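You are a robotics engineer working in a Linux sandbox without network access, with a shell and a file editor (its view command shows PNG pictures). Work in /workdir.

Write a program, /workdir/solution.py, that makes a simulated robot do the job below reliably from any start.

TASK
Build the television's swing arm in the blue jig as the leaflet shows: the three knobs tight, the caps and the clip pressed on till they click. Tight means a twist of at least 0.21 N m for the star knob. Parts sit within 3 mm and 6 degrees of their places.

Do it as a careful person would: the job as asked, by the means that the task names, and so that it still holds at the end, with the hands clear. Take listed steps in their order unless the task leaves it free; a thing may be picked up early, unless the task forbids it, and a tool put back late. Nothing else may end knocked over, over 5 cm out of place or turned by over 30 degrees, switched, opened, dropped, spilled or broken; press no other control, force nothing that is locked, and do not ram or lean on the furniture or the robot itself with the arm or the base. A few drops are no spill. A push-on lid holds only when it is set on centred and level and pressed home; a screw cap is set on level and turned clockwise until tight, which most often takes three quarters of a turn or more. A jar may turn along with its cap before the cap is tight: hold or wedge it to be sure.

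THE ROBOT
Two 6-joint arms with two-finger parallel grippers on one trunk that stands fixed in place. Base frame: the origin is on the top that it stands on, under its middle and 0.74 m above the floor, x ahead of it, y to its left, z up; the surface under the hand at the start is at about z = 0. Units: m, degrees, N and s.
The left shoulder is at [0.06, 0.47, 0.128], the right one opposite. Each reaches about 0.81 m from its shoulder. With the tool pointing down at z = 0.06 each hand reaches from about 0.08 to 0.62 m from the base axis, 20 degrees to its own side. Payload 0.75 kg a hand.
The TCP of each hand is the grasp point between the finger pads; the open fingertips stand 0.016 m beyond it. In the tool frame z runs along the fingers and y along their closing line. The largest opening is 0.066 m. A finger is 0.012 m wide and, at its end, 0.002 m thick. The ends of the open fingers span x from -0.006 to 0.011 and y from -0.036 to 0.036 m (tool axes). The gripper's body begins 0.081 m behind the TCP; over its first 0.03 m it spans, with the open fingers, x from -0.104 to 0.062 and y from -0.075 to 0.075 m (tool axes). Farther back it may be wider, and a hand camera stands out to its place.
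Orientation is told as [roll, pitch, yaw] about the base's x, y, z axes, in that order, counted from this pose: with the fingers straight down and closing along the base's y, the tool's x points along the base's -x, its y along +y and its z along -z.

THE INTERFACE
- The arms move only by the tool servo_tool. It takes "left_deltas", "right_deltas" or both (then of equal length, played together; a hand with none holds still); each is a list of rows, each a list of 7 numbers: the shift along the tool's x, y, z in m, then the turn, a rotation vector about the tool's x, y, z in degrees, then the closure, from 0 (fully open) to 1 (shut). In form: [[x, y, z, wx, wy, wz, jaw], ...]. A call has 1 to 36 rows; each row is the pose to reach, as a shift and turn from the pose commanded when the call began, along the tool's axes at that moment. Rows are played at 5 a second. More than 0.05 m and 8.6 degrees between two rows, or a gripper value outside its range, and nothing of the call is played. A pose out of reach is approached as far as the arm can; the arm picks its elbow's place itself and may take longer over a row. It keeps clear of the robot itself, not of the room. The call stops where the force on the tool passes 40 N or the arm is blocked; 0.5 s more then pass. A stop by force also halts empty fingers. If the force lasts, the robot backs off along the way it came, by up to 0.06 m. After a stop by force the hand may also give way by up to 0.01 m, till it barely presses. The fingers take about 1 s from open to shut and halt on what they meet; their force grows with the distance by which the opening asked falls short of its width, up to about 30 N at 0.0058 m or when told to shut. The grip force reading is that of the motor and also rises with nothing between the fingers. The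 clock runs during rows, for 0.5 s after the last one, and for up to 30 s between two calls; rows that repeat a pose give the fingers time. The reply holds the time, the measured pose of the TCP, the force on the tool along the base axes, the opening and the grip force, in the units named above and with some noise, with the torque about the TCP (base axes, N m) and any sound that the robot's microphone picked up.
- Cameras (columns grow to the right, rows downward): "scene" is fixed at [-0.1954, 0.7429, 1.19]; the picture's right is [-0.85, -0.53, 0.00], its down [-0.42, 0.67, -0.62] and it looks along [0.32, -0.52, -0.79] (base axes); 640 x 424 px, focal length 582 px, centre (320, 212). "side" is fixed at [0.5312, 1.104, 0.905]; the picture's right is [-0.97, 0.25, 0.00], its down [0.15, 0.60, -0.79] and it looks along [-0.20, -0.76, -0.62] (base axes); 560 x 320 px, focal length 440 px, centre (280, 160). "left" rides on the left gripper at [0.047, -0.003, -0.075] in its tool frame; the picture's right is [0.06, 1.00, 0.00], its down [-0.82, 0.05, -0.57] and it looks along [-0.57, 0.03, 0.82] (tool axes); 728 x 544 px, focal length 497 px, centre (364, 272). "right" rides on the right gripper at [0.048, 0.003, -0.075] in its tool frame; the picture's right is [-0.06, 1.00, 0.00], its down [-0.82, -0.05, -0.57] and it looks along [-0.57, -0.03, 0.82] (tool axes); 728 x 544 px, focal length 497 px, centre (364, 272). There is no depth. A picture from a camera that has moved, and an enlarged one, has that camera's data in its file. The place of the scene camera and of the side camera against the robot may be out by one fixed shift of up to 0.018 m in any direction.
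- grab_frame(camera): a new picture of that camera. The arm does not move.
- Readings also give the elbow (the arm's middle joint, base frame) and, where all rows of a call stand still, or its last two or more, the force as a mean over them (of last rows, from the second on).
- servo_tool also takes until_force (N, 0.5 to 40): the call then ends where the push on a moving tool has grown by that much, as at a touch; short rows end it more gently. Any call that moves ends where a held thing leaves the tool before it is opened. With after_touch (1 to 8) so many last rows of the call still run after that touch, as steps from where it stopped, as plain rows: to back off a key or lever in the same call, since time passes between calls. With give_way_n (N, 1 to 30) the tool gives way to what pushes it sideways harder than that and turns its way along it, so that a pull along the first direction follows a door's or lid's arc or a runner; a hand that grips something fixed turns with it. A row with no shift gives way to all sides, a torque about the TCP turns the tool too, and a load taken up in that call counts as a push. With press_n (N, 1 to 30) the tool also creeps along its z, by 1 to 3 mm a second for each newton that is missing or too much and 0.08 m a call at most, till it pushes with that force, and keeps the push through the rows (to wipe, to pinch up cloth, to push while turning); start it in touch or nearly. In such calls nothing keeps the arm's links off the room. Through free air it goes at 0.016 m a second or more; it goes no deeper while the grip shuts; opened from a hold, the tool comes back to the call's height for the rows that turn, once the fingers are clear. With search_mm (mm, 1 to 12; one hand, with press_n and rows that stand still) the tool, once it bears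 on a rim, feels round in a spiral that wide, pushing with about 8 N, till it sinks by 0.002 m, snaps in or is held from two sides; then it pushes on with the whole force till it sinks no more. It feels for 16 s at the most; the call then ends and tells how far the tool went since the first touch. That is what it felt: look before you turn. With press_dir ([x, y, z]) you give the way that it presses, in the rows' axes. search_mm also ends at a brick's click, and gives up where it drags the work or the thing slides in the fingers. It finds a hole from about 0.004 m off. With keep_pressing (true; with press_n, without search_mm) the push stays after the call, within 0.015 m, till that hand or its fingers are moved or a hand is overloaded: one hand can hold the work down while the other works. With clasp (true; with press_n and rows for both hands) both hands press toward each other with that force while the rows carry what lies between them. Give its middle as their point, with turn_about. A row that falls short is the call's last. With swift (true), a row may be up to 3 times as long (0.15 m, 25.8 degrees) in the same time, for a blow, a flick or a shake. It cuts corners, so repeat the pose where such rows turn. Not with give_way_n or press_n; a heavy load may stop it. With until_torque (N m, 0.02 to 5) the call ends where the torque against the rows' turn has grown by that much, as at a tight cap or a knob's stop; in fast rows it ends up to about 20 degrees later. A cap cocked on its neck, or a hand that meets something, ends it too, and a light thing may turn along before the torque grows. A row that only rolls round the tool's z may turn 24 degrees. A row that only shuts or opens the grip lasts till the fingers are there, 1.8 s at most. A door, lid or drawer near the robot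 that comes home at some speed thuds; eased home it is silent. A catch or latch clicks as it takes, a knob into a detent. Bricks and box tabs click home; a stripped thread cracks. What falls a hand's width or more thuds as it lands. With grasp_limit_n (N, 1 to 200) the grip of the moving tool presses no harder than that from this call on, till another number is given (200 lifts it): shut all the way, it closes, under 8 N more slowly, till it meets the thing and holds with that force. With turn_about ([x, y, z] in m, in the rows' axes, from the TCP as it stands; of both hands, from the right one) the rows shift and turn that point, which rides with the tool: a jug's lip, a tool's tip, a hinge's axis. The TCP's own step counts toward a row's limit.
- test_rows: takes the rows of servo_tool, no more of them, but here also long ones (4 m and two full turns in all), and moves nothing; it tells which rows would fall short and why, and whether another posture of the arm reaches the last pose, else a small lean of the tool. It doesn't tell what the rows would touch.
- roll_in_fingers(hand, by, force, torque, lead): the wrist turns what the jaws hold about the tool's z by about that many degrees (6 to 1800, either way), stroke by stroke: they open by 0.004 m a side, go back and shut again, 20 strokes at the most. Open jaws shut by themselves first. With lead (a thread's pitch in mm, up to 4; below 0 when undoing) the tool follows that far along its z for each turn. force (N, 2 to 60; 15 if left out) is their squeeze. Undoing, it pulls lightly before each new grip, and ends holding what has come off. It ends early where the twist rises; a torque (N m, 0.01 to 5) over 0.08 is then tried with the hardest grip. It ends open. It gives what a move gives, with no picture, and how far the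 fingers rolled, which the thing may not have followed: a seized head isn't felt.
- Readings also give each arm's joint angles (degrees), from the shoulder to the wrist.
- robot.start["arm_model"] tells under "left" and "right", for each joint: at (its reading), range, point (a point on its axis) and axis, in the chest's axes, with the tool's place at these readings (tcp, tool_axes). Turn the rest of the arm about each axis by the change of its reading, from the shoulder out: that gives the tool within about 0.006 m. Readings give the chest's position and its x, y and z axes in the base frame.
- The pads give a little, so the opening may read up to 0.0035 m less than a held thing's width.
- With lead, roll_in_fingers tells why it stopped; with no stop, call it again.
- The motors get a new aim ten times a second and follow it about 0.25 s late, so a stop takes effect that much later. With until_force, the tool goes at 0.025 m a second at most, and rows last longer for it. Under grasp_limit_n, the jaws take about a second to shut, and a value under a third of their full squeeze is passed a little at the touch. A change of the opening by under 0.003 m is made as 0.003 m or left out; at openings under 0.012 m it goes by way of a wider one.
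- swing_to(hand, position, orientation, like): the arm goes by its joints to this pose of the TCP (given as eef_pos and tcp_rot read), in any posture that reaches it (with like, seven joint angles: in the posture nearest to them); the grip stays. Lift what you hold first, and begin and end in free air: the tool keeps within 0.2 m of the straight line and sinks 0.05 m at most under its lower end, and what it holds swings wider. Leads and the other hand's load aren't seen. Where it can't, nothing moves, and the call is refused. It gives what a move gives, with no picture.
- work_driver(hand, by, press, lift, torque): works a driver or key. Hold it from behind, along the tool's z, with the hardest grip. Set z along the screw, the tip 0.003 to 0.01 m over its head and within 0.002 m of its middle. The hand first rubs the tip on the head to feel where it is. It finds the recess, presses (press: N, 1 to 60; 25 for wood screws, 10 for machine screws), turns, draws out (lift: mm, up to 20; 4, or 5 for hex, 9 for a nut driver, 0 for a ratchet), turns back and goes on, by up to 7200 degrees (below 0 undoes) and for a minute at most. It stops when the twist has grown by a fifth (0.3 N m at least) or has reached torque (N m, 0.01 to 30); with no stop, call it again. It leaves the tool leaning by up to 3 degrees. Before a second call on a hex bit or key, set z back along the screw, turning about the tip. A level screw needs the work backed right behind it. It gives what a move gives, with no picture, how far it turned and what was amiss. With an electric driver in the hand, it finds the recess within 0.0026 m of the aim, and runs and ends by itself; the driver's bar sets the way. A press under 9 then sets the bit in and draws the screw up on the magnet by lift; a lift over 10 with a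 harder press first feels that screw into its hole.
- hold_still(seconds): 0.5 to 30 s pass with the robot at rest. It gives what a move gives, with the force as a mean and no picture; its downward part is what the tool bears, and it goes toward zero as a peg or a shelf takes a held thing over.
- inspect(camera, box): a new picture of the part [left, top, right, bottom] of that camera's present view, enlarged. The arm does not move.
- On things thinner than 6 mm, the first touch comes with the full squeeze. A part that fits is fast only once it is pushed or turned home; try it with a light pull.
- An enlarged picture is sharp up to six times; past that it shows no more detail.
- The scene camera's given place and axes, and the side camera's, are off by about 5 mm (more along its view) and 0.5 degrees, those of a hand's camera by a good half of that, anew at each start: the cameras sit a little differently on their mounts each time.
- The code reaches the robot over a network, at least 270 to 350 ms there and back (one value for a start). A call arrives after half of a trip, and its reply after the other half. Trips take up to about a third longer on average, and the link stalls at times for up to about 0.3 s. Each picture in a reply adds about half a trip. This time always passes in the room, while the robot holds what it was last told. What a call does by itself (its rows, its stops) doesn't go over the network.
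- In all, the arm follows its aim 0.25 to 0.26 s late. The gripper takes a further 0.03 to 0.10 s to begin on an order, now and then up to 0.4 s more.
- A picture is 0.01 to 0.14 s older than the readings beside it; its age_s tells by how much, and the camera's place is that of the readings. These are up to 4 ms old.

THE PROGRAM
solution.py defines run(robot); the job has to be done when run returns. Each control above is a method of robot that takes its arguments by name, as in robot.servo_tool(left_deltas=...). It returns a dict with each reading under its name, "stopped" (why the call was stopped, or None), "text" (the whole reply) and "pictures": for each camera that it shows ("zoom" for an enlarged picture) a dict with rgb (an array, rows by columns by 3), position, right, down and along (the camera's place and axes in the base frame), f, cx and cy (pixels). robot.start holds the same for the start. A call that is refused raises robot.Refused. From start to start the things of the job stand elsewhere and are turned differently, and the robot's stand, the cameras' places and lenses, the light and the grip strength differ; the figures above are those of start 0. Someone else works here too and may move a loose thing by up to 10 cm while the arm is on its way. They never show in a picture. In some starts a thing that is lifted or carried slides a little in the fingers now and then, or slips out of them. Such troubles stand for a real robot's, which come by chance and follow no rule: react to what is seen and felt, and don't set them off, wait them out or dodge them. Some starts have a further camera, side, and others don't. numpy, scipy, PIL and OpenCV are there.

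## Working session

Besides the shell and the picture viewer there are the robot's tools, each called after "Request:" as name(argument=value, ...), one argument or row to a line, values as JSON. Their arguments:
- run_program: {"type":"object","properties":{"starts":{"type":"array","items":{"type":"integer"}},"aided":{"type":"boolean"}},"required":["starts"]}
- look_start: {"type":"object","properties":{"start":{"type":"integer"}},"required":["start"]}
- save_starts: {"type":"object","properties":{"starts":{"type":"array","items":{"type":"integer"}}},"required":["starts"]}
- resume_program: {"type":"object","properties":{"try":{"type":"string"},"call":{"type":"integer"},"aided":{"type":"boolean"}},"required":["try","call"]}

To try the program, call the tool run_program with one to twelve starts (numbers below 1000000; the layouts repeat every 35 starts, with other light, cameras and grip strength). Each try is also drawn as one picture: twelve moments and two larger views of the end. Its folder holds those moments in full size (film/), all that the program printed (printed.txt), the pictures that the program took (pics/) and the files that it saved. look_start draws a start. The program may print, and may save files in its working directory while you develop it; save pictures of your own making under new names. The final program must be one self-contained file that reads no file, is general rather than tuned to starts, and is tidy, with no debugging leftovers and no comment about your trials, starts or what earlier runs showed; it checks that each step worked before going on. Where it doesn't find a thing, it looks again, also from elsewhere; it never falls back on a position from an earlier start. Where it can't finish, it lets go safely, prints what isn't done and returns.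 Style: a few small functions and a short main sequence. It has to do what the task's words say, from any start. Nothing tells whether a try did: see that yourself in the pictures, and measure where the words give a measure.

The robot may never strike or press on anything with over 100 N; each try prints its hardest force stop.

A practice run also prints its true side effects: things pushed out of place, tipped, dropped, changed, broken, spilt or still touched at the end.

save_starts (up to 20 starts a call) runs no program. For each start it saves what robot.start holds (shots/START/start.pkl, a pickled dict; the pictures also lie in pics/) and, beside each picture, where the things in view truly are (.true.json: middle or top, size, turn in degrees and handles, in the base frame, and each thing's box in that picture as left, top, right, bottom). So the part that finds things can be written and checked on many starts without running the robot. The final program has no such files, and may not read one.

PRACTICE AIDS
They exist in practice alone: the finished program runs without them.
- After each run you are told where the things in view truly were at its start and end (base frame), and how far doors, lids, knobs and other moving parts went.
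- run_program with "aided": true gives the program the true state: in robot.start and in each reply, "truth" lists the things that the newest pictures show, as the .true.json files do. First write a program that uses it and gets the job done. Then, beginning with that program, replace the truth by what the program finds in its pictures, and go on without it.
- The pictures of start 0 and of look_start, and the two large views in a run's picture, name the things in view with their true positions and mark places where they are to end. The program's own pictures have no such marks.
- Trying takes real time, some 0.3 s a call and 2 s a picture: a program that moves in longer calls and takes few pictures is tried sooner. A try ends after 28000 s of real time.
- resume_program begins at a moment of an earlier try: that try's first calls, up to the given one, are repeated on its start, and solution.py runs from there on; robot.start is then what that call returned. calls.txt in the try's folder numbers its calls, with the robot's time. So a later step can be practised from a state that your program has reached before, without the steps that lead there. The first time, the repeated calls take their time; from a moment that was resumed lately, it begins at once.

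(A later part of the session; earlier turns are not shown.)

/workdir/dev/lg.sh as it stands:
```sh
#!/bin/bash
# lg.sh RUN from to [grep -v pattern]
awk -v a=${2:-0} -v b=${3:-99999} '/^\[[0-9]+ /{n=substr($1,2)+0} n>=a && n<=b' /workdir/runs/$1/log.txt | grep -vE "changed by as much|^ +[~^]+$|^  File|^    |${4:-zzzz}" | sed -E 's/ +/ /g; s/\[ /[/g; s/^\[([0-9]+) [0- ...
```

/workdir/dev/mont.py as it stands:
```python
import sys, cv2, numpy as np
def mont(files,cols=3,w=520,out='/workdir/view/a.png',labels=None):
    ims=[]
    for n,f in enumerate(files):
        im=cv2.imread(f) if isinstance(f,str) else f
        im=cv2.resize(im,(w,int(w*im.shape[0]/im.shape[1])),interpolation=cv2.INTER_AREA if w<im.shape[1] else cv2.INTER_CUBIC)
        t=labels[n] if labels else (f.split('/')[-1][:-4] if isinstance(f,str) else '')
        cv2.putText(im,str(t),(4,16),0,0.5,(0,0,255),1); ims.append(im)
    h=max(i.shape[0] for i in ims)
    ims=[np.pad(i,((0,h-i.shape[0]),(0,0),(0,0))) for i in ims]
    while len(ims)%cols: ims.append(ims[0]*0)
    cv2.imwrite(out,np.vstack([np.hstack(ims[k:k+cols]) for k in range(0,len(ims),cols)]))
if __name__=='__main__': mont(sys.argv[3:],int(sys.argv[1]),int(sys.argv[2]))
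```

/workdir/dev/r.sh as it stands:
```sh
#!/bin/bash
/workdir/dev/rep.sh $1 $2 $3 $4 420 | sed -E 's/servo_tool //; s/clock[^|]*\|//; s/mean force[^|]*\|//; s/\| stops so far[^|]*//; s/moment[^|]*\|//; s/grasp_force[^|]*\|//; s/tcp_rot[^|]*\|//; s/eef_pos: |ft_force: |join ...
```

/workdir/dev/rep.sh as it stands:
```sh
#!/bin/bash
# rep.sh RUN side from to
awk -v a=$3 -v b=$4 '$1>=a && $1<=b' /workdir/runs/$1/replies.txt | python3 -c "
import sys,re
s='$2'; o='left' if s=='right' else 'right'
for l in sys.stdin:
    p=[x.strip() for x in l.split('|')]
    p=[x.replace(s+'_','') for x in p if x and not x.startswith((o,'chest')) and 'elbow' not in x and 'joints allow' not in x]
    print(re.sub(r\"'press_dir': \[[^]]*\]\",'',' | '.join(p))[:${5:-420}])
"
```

Request:
run_program(
  starts=[105,107,111,112,116,119,120,121,125,129,133,137],
  aided=true,
)

```text
start 105: the program ran to its end; ended at 3014 s after 1360 calls; force stops 4, the hardest at 40 N; side effects: none; picture: runs/042_start105/film.png
truly, at the start (base frame, m): nylon washer middle [0.251, -0.27, 0.02], turned 62.0 degrees; flanged bush middle [0.343, -0.49, 0.012], turned 7.0 degrees; long arm middle [0.586, 0.289, 0.035], turned 99.0 degrees; steel washer middle [0.307, -0.3, 0.02], turned 62.0 degrees; nylon washer middle [0.22, -0.326, 0.02], turned 62.0 degrees; flanged bush middle [0.458, -0.178, 0.012], turned 41.0 degrees; short arm middle [0.215, 0.296, 0.035], turned 178.0 degrees; steel washer middle [0.277, -0.357, 0.02], turned 62.0 degrees; nylon washer middle [0.19, -0.383, 0.02], turned 62.0 degrees; flanged bush middle [0.438, -0.411, 0.012], turned -56.0 degrees; swivel head middle [0.202, 0.452, 0.02], turned 8.0 degrees; steel washer middle [0.246,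 -0.413, 0.02], turned 62.0 degrees; television plate middle [0.348, 0.418, 0.013], turned -131.0 degrees; star knob middle [0.645, -0.355, 0.009], turned 171.0 degrees; star knob middle [0.459, -0.239, 0.009], turned -14.0 degrees; star knob middle [0.425, -0.493, 0.009], turned -52.0 degrees
truly, at the end (base frame, m): nylon washer middle [0.337, 0.105, 0.036], turned 75.0 degrees; flanged bush middle [0.305, -0.03, 0.079], turned 92.0 degrees; long arm middle [0.321, 0.038, 0.076], turned -103.0 degrees; steel washer middle [0.305, -0.031, 0.094], turned 118.0 degrees; nylon washer middle [0.305, -0.03, 0.065], turned 76.0 degrees; flanged bush middle [0.353, -0.13, 0.108], turned 52.0 degrees; short arm middle [0.329, -0.08, 0.106], turned -64.0 degrees; steel washer middle [0.352, -0.129, 0.124], turned 106.0 degrees; nylon washer middle [0.353, -0.13, 0.095], turned 83.0 degrees; flanged bush middle [0.338, 0.106, 0.05], turned 11.0 degrees; swivel head middle [0.336, -0.143, 0.119], turned -141.0 degrees; steel washer middle [0.337, 0.105, 0.065], turned 117.0 degrees; television plate middle [0.314, -0.161, 0.13], turned -141.0 degrees; star knob middle [0.353, -0.129, 0.134], turned 91.0 degrees; star knob middle [0.338, 0.105, 0.075], turned 14.0 degrees; star knob middle [0.305, -0.03, 0.105], turned -56.0 degrees

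start 107: the program ran to its end; ended at 2080 s after 859 calls; force stops 0; side effects: none; picture: runs/042_start107/film.png
truly, at the start (base frame, m): nylon washer middle [0.275, -0.193, 0.02], turned 92.0 degrees; flanged bush middle [0.422, -0.327, 0.012], turned -75.0 degrees; long arm middle [0.447, 0.353, 0.035], turned 1.0 degrees; steel washer middle [0.339, -0.191, 0.02], turned 92.0 degrees; nylon washer middle [0.277, -0.257, 0.02], turned 92.0 degrees; flanged bush middle [0.489, -0.125, 0.012], turned -5.0 degrees; short arm middle [0.136, 0.136, 0.035], turned -114.0 degrees; steel washer middle [0.341, -0.255, 0.02], turned 92.0 degrees; nylon washer middle [0.28, -0.321, 0.02], turned 92.0 degrees; flanged bush middle [0.6, -0.259, 0.012], turned 118.0 degrees; swivel head middle [0.349, 0.426, 0.02], turned 5.0 degrees; steel washer middle [0.344, -0.319, 0.02], turned 92.0 degrees; television plate middle [0.239, 0.391, 0.013], turned -6.0 degrees; star knob middle [0.435, 0.191, 0.009], turned -111.0 degrees; star knob middle [0.125, -0.308, 0.009], turned -164.0 degrees; star knob middle [0.51, -0.38, 0.009], turned -161.0 degrees
truly, at the end (base frame, m): nylon washer middle [0.354, -0.03, 0.095], turned 126.0 degrees; long arm middle [0.321, 0.137, 0.076], turned -104.0 degrees; steel washer middle [0.303, 0.069, 0.094], turned -17.0 degrees; nylon washer middle [0.338, 0.205, 0.036], turned 96.0 degrees; flanged bush middle [0.338, 0.205, 0.05], turned 22.0 degrees; short arm middle [0.328, 0.019, 0.106], turned -63.0 degrees; steel washer middle [0.353, -0.03, 0.124], turned -6.0 degrees; nylon washer middle [0.303, 0.069, 0.065], turned 143.0 degrees; flanged bush middle [0.303, 0.068, 0.079], turned 165.0 degrees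; swivel head middle [0.337, -0.043, 0.119], turned -142.0 degrees; steel washer middle [0.337, 0.205, 0.065], turned 130.0 degrees; television plate middle [0.315, -0.061, 0.13], turned -142.0 degrees; star knob middle [0.338, 0.205, 0.075], turned -115.0 degrees; star knob middle [0.354, -0.03, 0.134], turned 131.0 degrees; star knob middle [0.303, 0.069, 0.105], turned -118.0 degrees; lock cap middle [0.305, -0.044, 0.136], turned -49.0 degrees

start 111: the program ran to its end; ended at 2035 s after 809 calls; force stops 0; side effects: none; picture: runs/042_start111/film.png
truly, at the start (base frame, m): nylon washer middle [0.275, -0.282, 0.02], turned 93.0 degrees; flanged bush middle [0.468, -0.304, 0.012], turned -90.0 degrees; long arm middle [0.111, 0.102, 0.035], turned -78.0 degrees; steel washer middle [0.339, -0.278, 0.02], turned 93.0 degrees; nylon washer middle [0.279, -0.346, 0.02], turned 93.0 degrees; flanged bush middle [0.482, 0.033, 0.012], turned -142.0 degrees; short arm middle [0.464, 0.237, 0.035], turned -38.0 degrees; steel washer middle [0.343, -0.342, 0.02], turned 93.0 degrees; nylon washer middle [0.282, -0.41, 0.02], turned 93.0 degrees; flanged bush middle [0.164, -0.217, 0.012], turned -125.0 degrees; swivel head middle [0.144, 0.335, 0.02], turned -38.0 degrees; steel washer middle [0.346, -0.406, 0.02], turned 93.0 degrees; television plate middle [0.302, 0.496, 0.013], turned 151.0 degrees; star knob middle [0.216, -0.062, 0.009], turned 60.0 degrees; star knob middle [0.172, -0.139, 0.009], turned -14.0 degrees; star knob middle [0.49, -0.13, 0.009], turned 74.0 degrees
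truly, at the end (base frame, m): nylon washer middle [0.338, 0.155, 0.036], turned 117.0 degrees; flanged bush middle [0.353, -0.079, 0.108], turned -67.0 degrees; long arm middle [0.321, 0.086, 0.076], turned -104.0 degrees; steel washer middle [0.304, 0.018, 0.094], turned 139.0 degrees; nylon washer middle [0.304, 0.019, 0.065], turned 133.0 degrees; short arm middle [0.329, -0.03, 0.106], turned -64.0 degrees; steel washer middle [0.338, 0.155, 0.065], turned 134.0 degrees; nylon washer middle [0.352, -0.08, 0.095], turned 128.0 degrees; flanged bush middle [0.304, 0.019, 0.079], turned -119.0 degrees; swivel head middle [0.337, -0.092, 0.119], turned -141.0 degrees; steel washer middle [0.352, -0.079, 0.124], turned 141.0 degrees; television plate middle [0.315, -0.11, 0.13], turned -140.0 degrees; star knob middle [0.338, 0.155, 0.075], turned 36.0 degrees; star knob middle [0.353, -0.079, 0.134], turned -111.0 degrees; star knob middle [0.304, 0.019, 0.105], turned 0.0 degrees; lock cap middle [0.33, -0.123, 0.136], turned -127.0 degrees

start 112: the program ran to its end; ended at 2672 s after 1125 calls; force stops 0; side effects: none; picture: runs/042_start112/film.png
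truly, at the start (base frame, m): nylon washer middle [0.213, -0.214, 0.02], turned 97.0 degrees; flanged bush middle [0.483, -0.358, 0.012], turned -113.0 degrees; long arm middle [0.339, 0.34, 0.035], turned 6.0 degrees; steel washer middle [0.277, -0.207, 0.02], turned 97.0 degrees; nylon washer middle [0.221, -0.278, 0.02], turned 97.0 degrees; flanged bush middle [0.463, -0.04, 0.012], turned 67.0 degrees; short arm middle [0.109, 0.26, 0.035], turned -85.0 degrees; steel washer middle [0.285, -0.27, 0.02], turned 97.0 degrees; nylon washer middle [0.229, -0.342, 0.02], turned 97.0 degrees; flanged bush middle [0.425, -0.132, 0.012], turned -23.0 degrees; swivel head middle [0.535, 0.4, 0.02], turned -56.0 degrees; steel washer middle [0.292, -0.334, 0.02], turned 97.0 degrees; television plate middle [0.425, 0.207, 0.013], turned -94.0 degrees; star knob middle [0.39, -0.07, 0.009], turned 95.0 degrees; star knob middle [0.43, -0.201, 0.009], turned 65.0 degrees; star knob middle [0.096, -0.207, 0.009], turned 138.0 degrees
truly, at the end (base frame, m): nylon washer middle [0.288, 0.205, 0.036], turned 99.0 degrees; long arm middle [0.272, 0.138, 0.076], turned -104.0 degrees; steel washer middle [0.273, -0.215, 0.02], turned 97.0 degrees; nylon washer middle [0.289, 0.08, 0.027], turned 14.0 degrees; flanged bush middle [0.288, 0.205, 0.05], turned -77.0 degrees; short arm middle [0.277, 0.023, 0.104], turned -65.0 degrees; steel washer middle [0.254, 0.07, 0.094], turned 163.0 degrees; nylon washer middle [0.3, -0.028, 0.096], turned 126.0 degrees; flanged bush middle [0.3, -0.027, 0.109], turned -28.0 degrees; swivel head middle [0.276, -0.024, 0.131], turned -176.0 degrees; steel washer middle [0.288, 0.206, 0.065], turned 164.0 degrees; television plate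 middle [0.425, 0.207, 0.013], turned -94.0 degrees; star knob middle [0.39, -0.07, 0.009], turned 95.0 degrees; star knob middle [0.254, 0.07, 0.104], turned -11.0 degrees; star knob middle [0.288, 0.205, 0.075], turned 149.0 degrees; lock cap middle [0.166, -0.055, 0.008], turned 152.0 degrees

start 116: the program ran to its end; ended at 2318 s after 958 calls; force stops 0; side effects: none; picture: runs/042_start116/film.png
truly, at the start (base frame, m): nylon washer middle [0.306, -0.252, 0.02], turned 105.0 degrees; flanged bush middle [0.439, -0.083, 0.012], turned 126.0 degrees; long arm middle [0.445, 0.289, 0.035], turned 94.0 degrees; steel washer middle [0.368, -0.236, 0.02], turned 105.0 degrees; nylon washer middle [0.322, -0.314, 0.02], turned 105.0 degrees; flanged bush middle [0.509, -0.292, 0.012], turned -121.0 degrees; short arm middle [0.132, 0.21, 0.035], turned -88.0 degrees; steel washer middle [0.384, -0.298, 0.02], turned 105.0 degrees; nylon washer middle [0.339, -0.376, 0.02], turned 105.0 degrees; flanged bush middle [0.587, -0.361, 0.012], turned 139.0 degrees; swivel head middle [0.258, 0.401, 0.02], turned -178.0 degrees; steel washer middle [0.401, -0.359, 0.02], turned 105.0 degrees; television plate middle [0.284, 0.468, 0.013], turned 164.0 degrees; star knob middle [0.591, -0.137, 0.009], turned -173.0 degrees; star knob middle [0.517, -0.073, 0.009], turned 171.0 degrees; star knob middle [0.18, -0.307, 0.009], turned 107.0 degrees
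truly, at the end (base frame, m): nylon washer middle [0.304, 0.07, 0.065], turned -81.0 degrees; flanged bush middle [0.351, -0.03, 0.108], turned 168.0 degrees; long arm middle [0.321, 0.139, 0.076], turned -104.0 degrees; steel washer middle [0.338, 0.205, 0.065], turned 149.0 degrees; nylon washer middle [0.351, -0.03, 0.095], turned 123.0 degrees; short arm middle [0.328, 0.02, 0.106], turned -65.0 degrees; steel washer middle [0.304, 0.07, 0.094], turned 162.0 degrees; nylon washer middle [0.338, 0.205, 0.036], turned 146.0 degrees; swivel head middle [0.336, -0.043, 0.119], turned -137.0 degrees; steel washer middle [0.352, -0.029, 0.124], turned 127.0 degrees; television plate middle [0.315, -0.063, 0.13], turned -137.0 degrees; star knob middle [0.304, 0.071, 0.105], turned -174.0 degrees; star knob middle [0.351, -0.029, 0.134], turned -73.0 degrees; star knob middle [0.338, 0.205, 0.075], turned 94.0 degrees; lock cap middle [0.331, -0.074, 0.136], turned -179.0 degrees; lock cap middle [0.305, -0.047, 0.136], turned 28.0 degrees

start 119: the program ran to its end; ended at 1312 s after 557 calls; force stops 2, the hardest at 48 N; side effects: none; picture: runs/042_start119/film.png
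truly, at the start (base frame, m): nylon washer middle [0.167, -0.109, 0.02], turned 94.0 degrees; flanged bush middle [0.104, -0.286, 0.012], turned 140.0 degrees; long arm middle [0.324, 0.518, 0.035], turned -178.0 degrees; steel washer middle [0.231, -0.104, 0.02], turned 94.0 degrees; nylon washer middle [0.172, -0.172, 0.02], turned 94.0 degrees; flanged bush middle [0.465, -0.013, 0.012], turned -59.0 degrees; short arm middle [0.488, 0.319, 0.035], turned 113.0 degrees; steel washer middle [0.236, -0.168, 0.02], turned 94.0 degrees; nylon washer middle [0.176, -0.236, 0.02], turned 94.0 degrees; flanged bush middle [0.417, -0.16, 0.012], turned 99.0 degrees; swivel head middle [0.197, 0.677, 0.02], turned -24.0 degrees; steel washer middle [0.24, -0.232, 0.02], turned 94.0 degrees; television plate middle [0.408, 0.752, 0.011], turned 71.0 degrees; star knob middle [0.2, 0.011, 0.009], turned -73.0 degrees; star knob middle [0.357, -0.271, 0.009], turned -60.0 degrees; star knob middle [0.422, 0.159, 0.009], turned 98.0 degrees
truly, at the end (base frame, m): nylon washer middle [0.338, 0.305, 0.036], turned 97.0 degrees; flanged bush middle [0.104, -0.287, 0.012], turned 154.0 degrees; long arm middle [0.321, 0.237, 0.076], turned -104.0 degrees; steel washer middle [0.337, 0.305, 0.065], turned 73.0 degrees; nylon washer middle [0.303, 0.17, 0.065], turned 76.0 degrees; flanged bush middle [0.338, 0.305, 0.049], turned -23.0 degrees; short arm middle [0.329, 0.119, 0.106], turned -63.0 degrees; steel washer middle [0.303, 0.17, 0.094], turned 93.0 degrees; nylon washer middle [0.354, 0.07, 0.095], turned 61.0 degrees; flanged bush middle [0.304, 0.169, 0.079], turned 146.0 degrees; swivel head middle [0.197, 0.677, 0.02], turned -24.0 degrees; steel washer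 middle [0.238, -0.237, 0.02], turned 94.0 degrees; television plate middle [0.408, 0.752, 0.011], turned 71.0 degrees; star knob middle [0.338, 0.305, 0.075], turned -77.0 degrees; star knob middle [0.357, -0.271, 0.009], turned -60.0 degrees; star knob middle [0.303, 0.17, 0.105], turned 24.0 degrees

start 120: the program ran to its end; ended at 1955 s after 821 calls; force stops 0; side effects: none; picture: runs/042_start120/film.png
truly, at the start (base frame, m): nylon washer middle [0.132, -0.192, 0.02], turned 113.0 degrees; flanged bush middle [0.347, -0.371, 0.012], turned 88.0 degrees; long arm middle [0.144, 0.193, 0.035], turned 115.0 degrees; steel washer middle [0.191, -0.167, 0.02], turned 113.0 degrees; nylon washer middle [0.157, -0.251, 0.02], turned 113.0 degrees; flanged bush middle [0.597, -0.303, 0.012], turned 27.0 degrees; short arm middle [0.439, 0.206, 0.035], turned 100.0 degrees; steel washer middle [0.216, -0.226, 0.02], turned 113.0 degrees; nylon washer middle [0.182, -0.31, 0.02], turned 113.0 degrees; flanged bush middle [0.424, -0.382, 0.012], turned -138.0 degrees; swivel head middle [0.258, 0.452, 0.02], turned 36.0 degrees; steel washer middle [0.241, -0.284, 0.02], turned 113.0 degrees; television plate middle [0.313, 0.263, 0.011], turned -44.0 degrees; star knob middle [0.181, -0.043, 0.009], turned 105.0 degrees; star knob middle [0.373, -0.319, 0.009], turned 28.0 degrees; star knob middle [0.37, -0.467, 0.009], turned 43.0 degrees
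truly, at the end (base frame, m): nylon washer middle [0.305, -0.03, 0.065], turned 98.0 degrees; flanged bush middle [0.352, -0.128, 0.108], turned 127.0 degrees; long arm middle [0.322, 0.039, 0.076], turned -104.0 degrees; steel washer middle [0.305, -0.029, 0.094], turned 119.0 degrees; short arm middle [0.328, -0.079, 0.106], turned -65.0 degrees; steel washer middle [0.352, -0.128, 0.124], turned 50.0 degrees; flanged bush middle [0.305, -0.029, 0.079], turned -76.0 degrees; swivel head middle [0.337, -0.142, 0.119], turned -138.0 degrees; steel washer middle [0.338, 0.106, 0.065], turned 142.0 degrees; television plate middle [0.316, -0.161, 0.13], turned -138.0 degrees; star knob middle [0.338, 0.105, 0.075], turned 118.0 degrees; star knob middle [0.305, -0.029, 0.105], turned -8.0 degrees; star knob middle [0.351, -0.128, 0.134], turned 48.0 degrees; lock cap middle [0.306, -0.144, 0.136], turned 49.0 degrees; lock cap middle [0.331, -0.173, 0.136], turned 118.0 degrees; cable clip middle [0.322, 0.039, 0.063], turned 76.0 degrees

start 121: the program ran to its end; ended at 2516 s after 998 calls; force stops 0; side effects: none; picture: runs/042_start121/film.png
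truly, at the start (base frame, m): nylon washer middle [0.272, -0.35, 0.02], turned 92.0 degrees; flanged bush middle [0.634, -0.376, 0.012], turned 40.0 degrees; long arm middle [0.128, 0.175, 0.035], turned 167.0 degrees; steel washer middle [0.336, -0.348, 0.02], turned 92.0 degrees; nylon washer middle [0.274, -0.414, 0.02], turned 92.0 degrees; flanged bush middle [0.498, -0.307, 0.012], turned -111.0 degrees; short arm middle [0.35, 0.38, 0.035], turned -48.0 degrees; steel washer middle [0.338, -0.412, 0.02], turned 92.0 degrees; nylon washer middle [0.276, -0.478, 0.02], turned 92.0 degrees; flanged bush middle [0.375, -0.256, 0.012], turned 7.0 degrees; swivel head middle [0.098, 0.296, 0.02], turned 54.0 degrees; steel washer middle [0.34, -0.476, 0.02], turned 92.0 degrees; television plate middle [0.499, 0.307, 0.017], turned 40.0 degrees; star knob middle [0.433, -0.4, 0.009], turned -13.0 degrees; star knob middle [0.19, -0.41, 0.009], turned 169.0 degrees; star knob middle [0.444, -0.129, 0.009], turned 108.0 degrees
truly, at the end (base frame, m): nylon washer middle [0.303, -0.032, 0.065], turned 140.0 degrees; long arm middle [0.321, 0.036, 0.076], turned -104.0 degrees; steel washer middle [0.353, -0.13, 0.124], turned 94.0 degrees; flanged bush middle [0.352, -0.13, 0.108], turned -71.0 degrees; short arm middle [0.328, -0.081, 0.106], turned -63.0 degrees; steel washer middle [0.304, -0.032, 0.094], turned 162.0 degrees; flanged bush middle [0.303, -0.031, 0.079], turned 47.0 degrees; swivel head middle [0.336, -0.143, 0.119], turned -140.0 degrees; steel washer middle [0.337, 0.105, 0.065], turned 164.0 degrees; television plate middle [0.315, -0.161, 0.13], turned -140.0 degrees; star knob middle [0.338, 0.105, 0.075], turned -33.0 degrees; star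 knob middle [0.353, -0.13, 0.134], turned 104.0 degrees; star knob middle [0.303, -0.032, 0.105], turned 76.0 degrees; lock cap middle [0.329, -0.174, 0.136], turned -163.0 degrees; lock cap middle [0.305, -0.145, 0.136], turned -48.0 degrees; cable clip middle [0.321, 0.036, 0.063], turned -103.0 degrees

start 125: the program ran to its end; ended at 2069 s after 863 calls; force stops 0; side effects: none; picture: runs/042_start125/film.png
truly, at the start (base frame, m): nylon washer middle [0.263, -0.298, 0.02], turned 91.0 degrees; flanged bush middle [0.498, -0.015, 0.012], turned -136.0 degrees; long arm middle [0.117, 0.111, 0.035], turned -90.0 degrees; steel washer middle [0.327, -0.297, 0.02], turned 91.0 degrees; nylon washer middle [0.264, -0.362, 0.02], turned 91.0 degrees; flanged bush middle [0.482, -0.264, 0.012], turned 103.0 degrees; short arm middle [0.275, 0.291, 0.035], turned -130.0 degrees; steel washer middle [0.328, -0.361, 0.02], turned 91.0 degrees; nylon washer middle [0.265, -0.426, 0.02], turned 91.0 degrees; flanged bush middle [0.128, -0.259, 0.012], turned -88.0 degrees; swivel head middle [0.45, 0.488, 0.02], turned -43.0 degrees; steel washer middle [0.329, -0.425, 0.02], turned 91.0 degrees; television plate middle [0.445, 0.277, 0.017], turned 155.0 degrees; star knob middle [0.491, -0.153, 0.009], turned -141.0 degrees; star knob middle [0.632, -0.322, 0.009], turned 65.0 degrees; star knob middle [0.472, -0.073, 0.009], turned -26.0 degrees
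truly, at the end (base frame, m): nylon washer middle [0.305, 0.02, 0.065], turned 96.0 degrees; flanged bush middle [0.338, 0.156, 0.05], turned -60.0 degrees; long arm middle [0.322, 0.088, 0.076], turned -104.0 degrees; steel washer middle [0.338, 0.155, 0.065], turned 144.0 degrees; nylon washer middle [0.351, -0.079, 0.095], turned 127.0 degrees; flanged bush middle [0.35, -0.079, 0.108], turned 145.0 degrees; short arm middle [0.328, -0.029, 0.106], turned -66.0 degrees; steel washer middle [0.351, -0.078, 0.124], turned 102.0 degrees; nylon washer middle [0.338, 0.155, 0.036], turned 129.0 degrees; flanged bush middle [0.305, 0.02, 0.079], turned -77.0 degrees; swivel head middle [0.336, -0.093, 0.119], turned -137.0 degrees; steel washer middle [0.305, 0.019, 0.094], turned 155.0 degrees; television plate middle [0.315, -0.112, 0.13], turned -137.0 degrees; star knob middle [0.305, 0.02, 0.105], turned 139.0 degrees; star knob middle [0.351, -0.079, 0.134], turned 65.0 degrees; star knob middle [0.338, 0.155, 0.075], turned 53.0 degrees

start 129: the program ran to its end; ended at 2067 s after 895 calls; force stops 0; side effects: none; picture: runs/042_start129/film.png
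truly, at the start (base frame, m): nylon washer middle [0.269, -0.135, 0.02], turned 85.0 degrees; flanged bush middle [0.089, 0.011, 0.012], turned 2.0 degrees; long arm middle [0.179, 0.611, 0.035], turned 68.0 degrees; steel washer middle [0.332, -0.14, 0.02], turned 85.0 degrees; nylon washer middle [0.264, -0.198, 0.02], turned 85.0 degrees; flanged bush middle [0.362, -0.371, 0.012], turned -47.0 degrees; short arm middle [0.1, 0.222, 0.035], turned 16.0 degrees; steel washer middle [0.327, -0.203, 0.02], turned 85.0 degrees; nylon washer middle [0.258, -0.262, 0.02], turned 85.0 degrees; flanged bush middle [0.168, 0.071, 0.012], turned -2.0 degrees; swivel head middle [0.443, 0.659, 0.02], turned 13.0 degrees; steel washer middle [0.322, -0.267, 0.02], turned 85.0 degrees; television plate middle [0.639, 0.55, 0.017], turned 160.0 degrees; star knob middle [0.393, -0.046, 0.009], turned -146.0 degrees; star knob middle [0.199, -0.051, 0.009], turned -78.0 degrees; star knob middle [0.271, -0.064, 0.009], turned -15.0 degrees
truly, at the end (base frame, m): flanged bush middle [0.305, 0.169, 0.079], turned -77.0 degrees; long arm middle [0.321, 0.237, 0.076], turned -104.0 degrees; steel washer middle [0.352, 0.069, 0.124], turned 60.0 degrees; nylon washer middle [0.305, 0.169, 0.065], turned 76.0 degrees; flanged bush middle [0.352, 0.069, 0.108], turned -21.0 degrees; short arm middle [0.329, 0.119, 0.106], turned -65.0 degrees; swivel head middle [0.336, 0.056, 0.119], turned -142.0 degrees; steel washer middle [0.306, 0.168, 0.094], turned 137.0 degrees; television plate middle [0.314, 0.038, 0.13], turned -141.0 degrees; star knob middle [0.352, 0.069, 0.134], turned -6.0 degrees; star knob middle [0.305, 0.169, 0.105], turned -99.0 degrees; star knob middle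 [0.338, 0.305, 0.075], turned -9.0 degrees; lock cap middle [0.304, 0.055, 0.136], turned -128.0 degrees; lock cap middle [0.328, 0.026, 0.136], turned -50.0 degrees; cable clip middle [0.321, 0.237, 0.063], turned 76.0 degrees; peg board middle [0.287, -0.212, 0.012], turned -95.0 degrees

start 133: the program ran to its end; ended at 2167 s after 901 calls; force stops 5, the hardest at 45 N; side effects: none; picture: runs/042_start133/film.png
truly, at the start (base frame, m): nylon washer middle [0.331, -0.222, 0.02], turned 92.0 degrees; flanged bush middle [0.172, 0.052, 0.012], turned 84.0 degrees; long arm middle [0.09, 0.196, 0.035], turned -146.0 degrees; steel washer middle [0.395, -0.22, 0.02], turned 92.0 degrees; nylon washer middle [0.333, -0.286, 0.02], turned 92.0 degrees; flanged bush middle [0.463, -0.189, 0.012], turned -55.0 degrees; short arm middle [0.26, 0.489, 0.035], turned 92.0 degrees; steel washer middle [0.397, -0.284, 0.02], turned 92.0 degrees; nylon washer middle [0.336, -0.35, 0.02], turned 92.0 degrees; flanged bush middle [0.49, -0.341, 0.012], turned -94.0 degrees; swivel head middle [0.347, 0.529, 0.02], turned 144.0 degrees; steel washer middle [0.4, -0.348, 0.02], turned 92.0 degrees; television plate middle [0.565, 0.294, 0.017], turned 148.0 degrees; star knob middle [0.45, -0.051, 0.009], turned -129.0 degrees; star knob middle [0.26, -0.219, 0.009], turned -56.0 degrees; star knob middle [0.279, -0.443, 0.009], turned 82.0 degrees
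truly, at the end (base frame, m): nylon washer middle [0.305, 0.021, 0.066], turned 92.0 degrees; flanged bush middle [0.338, 0.155, 0.05], turned 114.0 degrees; long arm middle [0.321, 0.088, 0.076], turned -104.0 degrees; steel washer middle [0.305, 0.021, 0.094], turned 143.0 degrees; nylon washer middle [0.352, -0.078, 0.095], turned 102.0 degrees; flanged bush middle [0.352, -0.078, 0.108], turned -32.0 degrees; short arm middle [0.329, -0.028, 0.106], turned -65.0 degrees; steel washer middle [0.338, 0.155, 0.065], turned 136.0 degrees; nylon washer middle [0.338, 0.155, 0.036], turned 145.0 degrees; swivel head middle [0.337, -0.092, 0.119], turned -140.0 degrees; steel washer middle [0.353, -0.078, 0.124], turned 105.0 degrees; television plate middle [0.266, -0.141, 0.025], turned 22.0 degrees; star knob middle [0.352, -0.078, 0.134], turned -173.0 degrees; star knob middle [0.304, 0.021, 0.105], turned -122.0 degrees; star knob middle [0.338, 0.155, 0.075], turned -177.0 degrees; lock cap middle [0.305, -0.094, 0.136], turned 68.0 degrees

start 137: the program ran to its end; ended at 2178 s after 905 calls; force stops 0; side effects: none; picture: runs/042_start137/film.png
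truly, at the start (base frame, m): nylon washer middle [0.351, -0.113, 0.02], turned 88.0 degrees; flanged bush middle [0.257, -0.119, 0.012], turned 144.0 degrees; long arm middle [0.251, 0.648, 0.035], turned 141.0 degrees; steel washer middle [0.415, -0.116, 0.02], turned 88.0 degrees; nylon washer middle [0.348, -0.177, 0.02], turned 88.0 degrees; flanged bush middle [0.516, 0.039, 0.012], turned 85.0 degrees; short arm middle [0.306, 0.49, 0.035], turned -170.0 degrees; steel washer middle [0.412, -0.18, 0.02], turned 88.0 degrees; nylon washer middle [0.346, -0.241, 0.02], turned 88.0 degrees; flanged bush middle [0.442, 0.02, 0.012], turned 156.0 degrees; swivel head middle [0.139, 0.256, 0.02], turned -72.0 degrees; steel washer middle [0.41, -0.244, 0.02], turned 88.0 degrees; television plate middle [0.299, 0.419, 0.015], turned 95.0 degrees; star knob middle [0.069, 0.082, 0.009], turned -139.0 degrees; star knob middle [0.601, -0.194, 0.009], turned 59.0 degrees; star knob middle [0.143, -0.263, 0.009], turned 34.0 degrees
truly, at the end (base frame, m): nylon washer middle [0.352, 0.069, 0.095], turned 68.0 degrees; flanged bush middle [0.305, 0.169, 0.079], turned 157.0 degrees; long arm middle [0.322, 0.238, 0.076], turned -104.0 degrees; steel washer middle [0.353, 0.069, 0.124], turned 64.0 degrees; nylon washer middle [0.339, 0.305, 0.036], turned 121.0 degrees; flanged bush middle [0.352, 0.069, 0.108], turned 50.0 degrees; short arm middle [0.329, 0.119, 0.106], turned -65.0 degrees; steel washer middle [0.338, 0.305, 0.065], turned 118.0 degrees; flanged bush middle [0.338, 0.305, 0.05], turned 147.0 degrees; swivel head middle [0.336, 0.056, 0.119], turned -142.0 degrees; steel washer middle [0.305, 0.17, 0.094], turned 127.0 degrees; television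 plate middle [0.314, 0.039, 0.13], turned -142.0 degrees; star knob middle [0.352, 0.07, 0.134], turned 41.0 degrees; star knob middle [0.305, 0.17, 0.105], turned 10.0 degrees; star knob middle [0.338, 0.305, 0.075], turned 21.0 degrees; lock cap middle [0.304, 0.055, 0.136], turned -13.0 degrees
```

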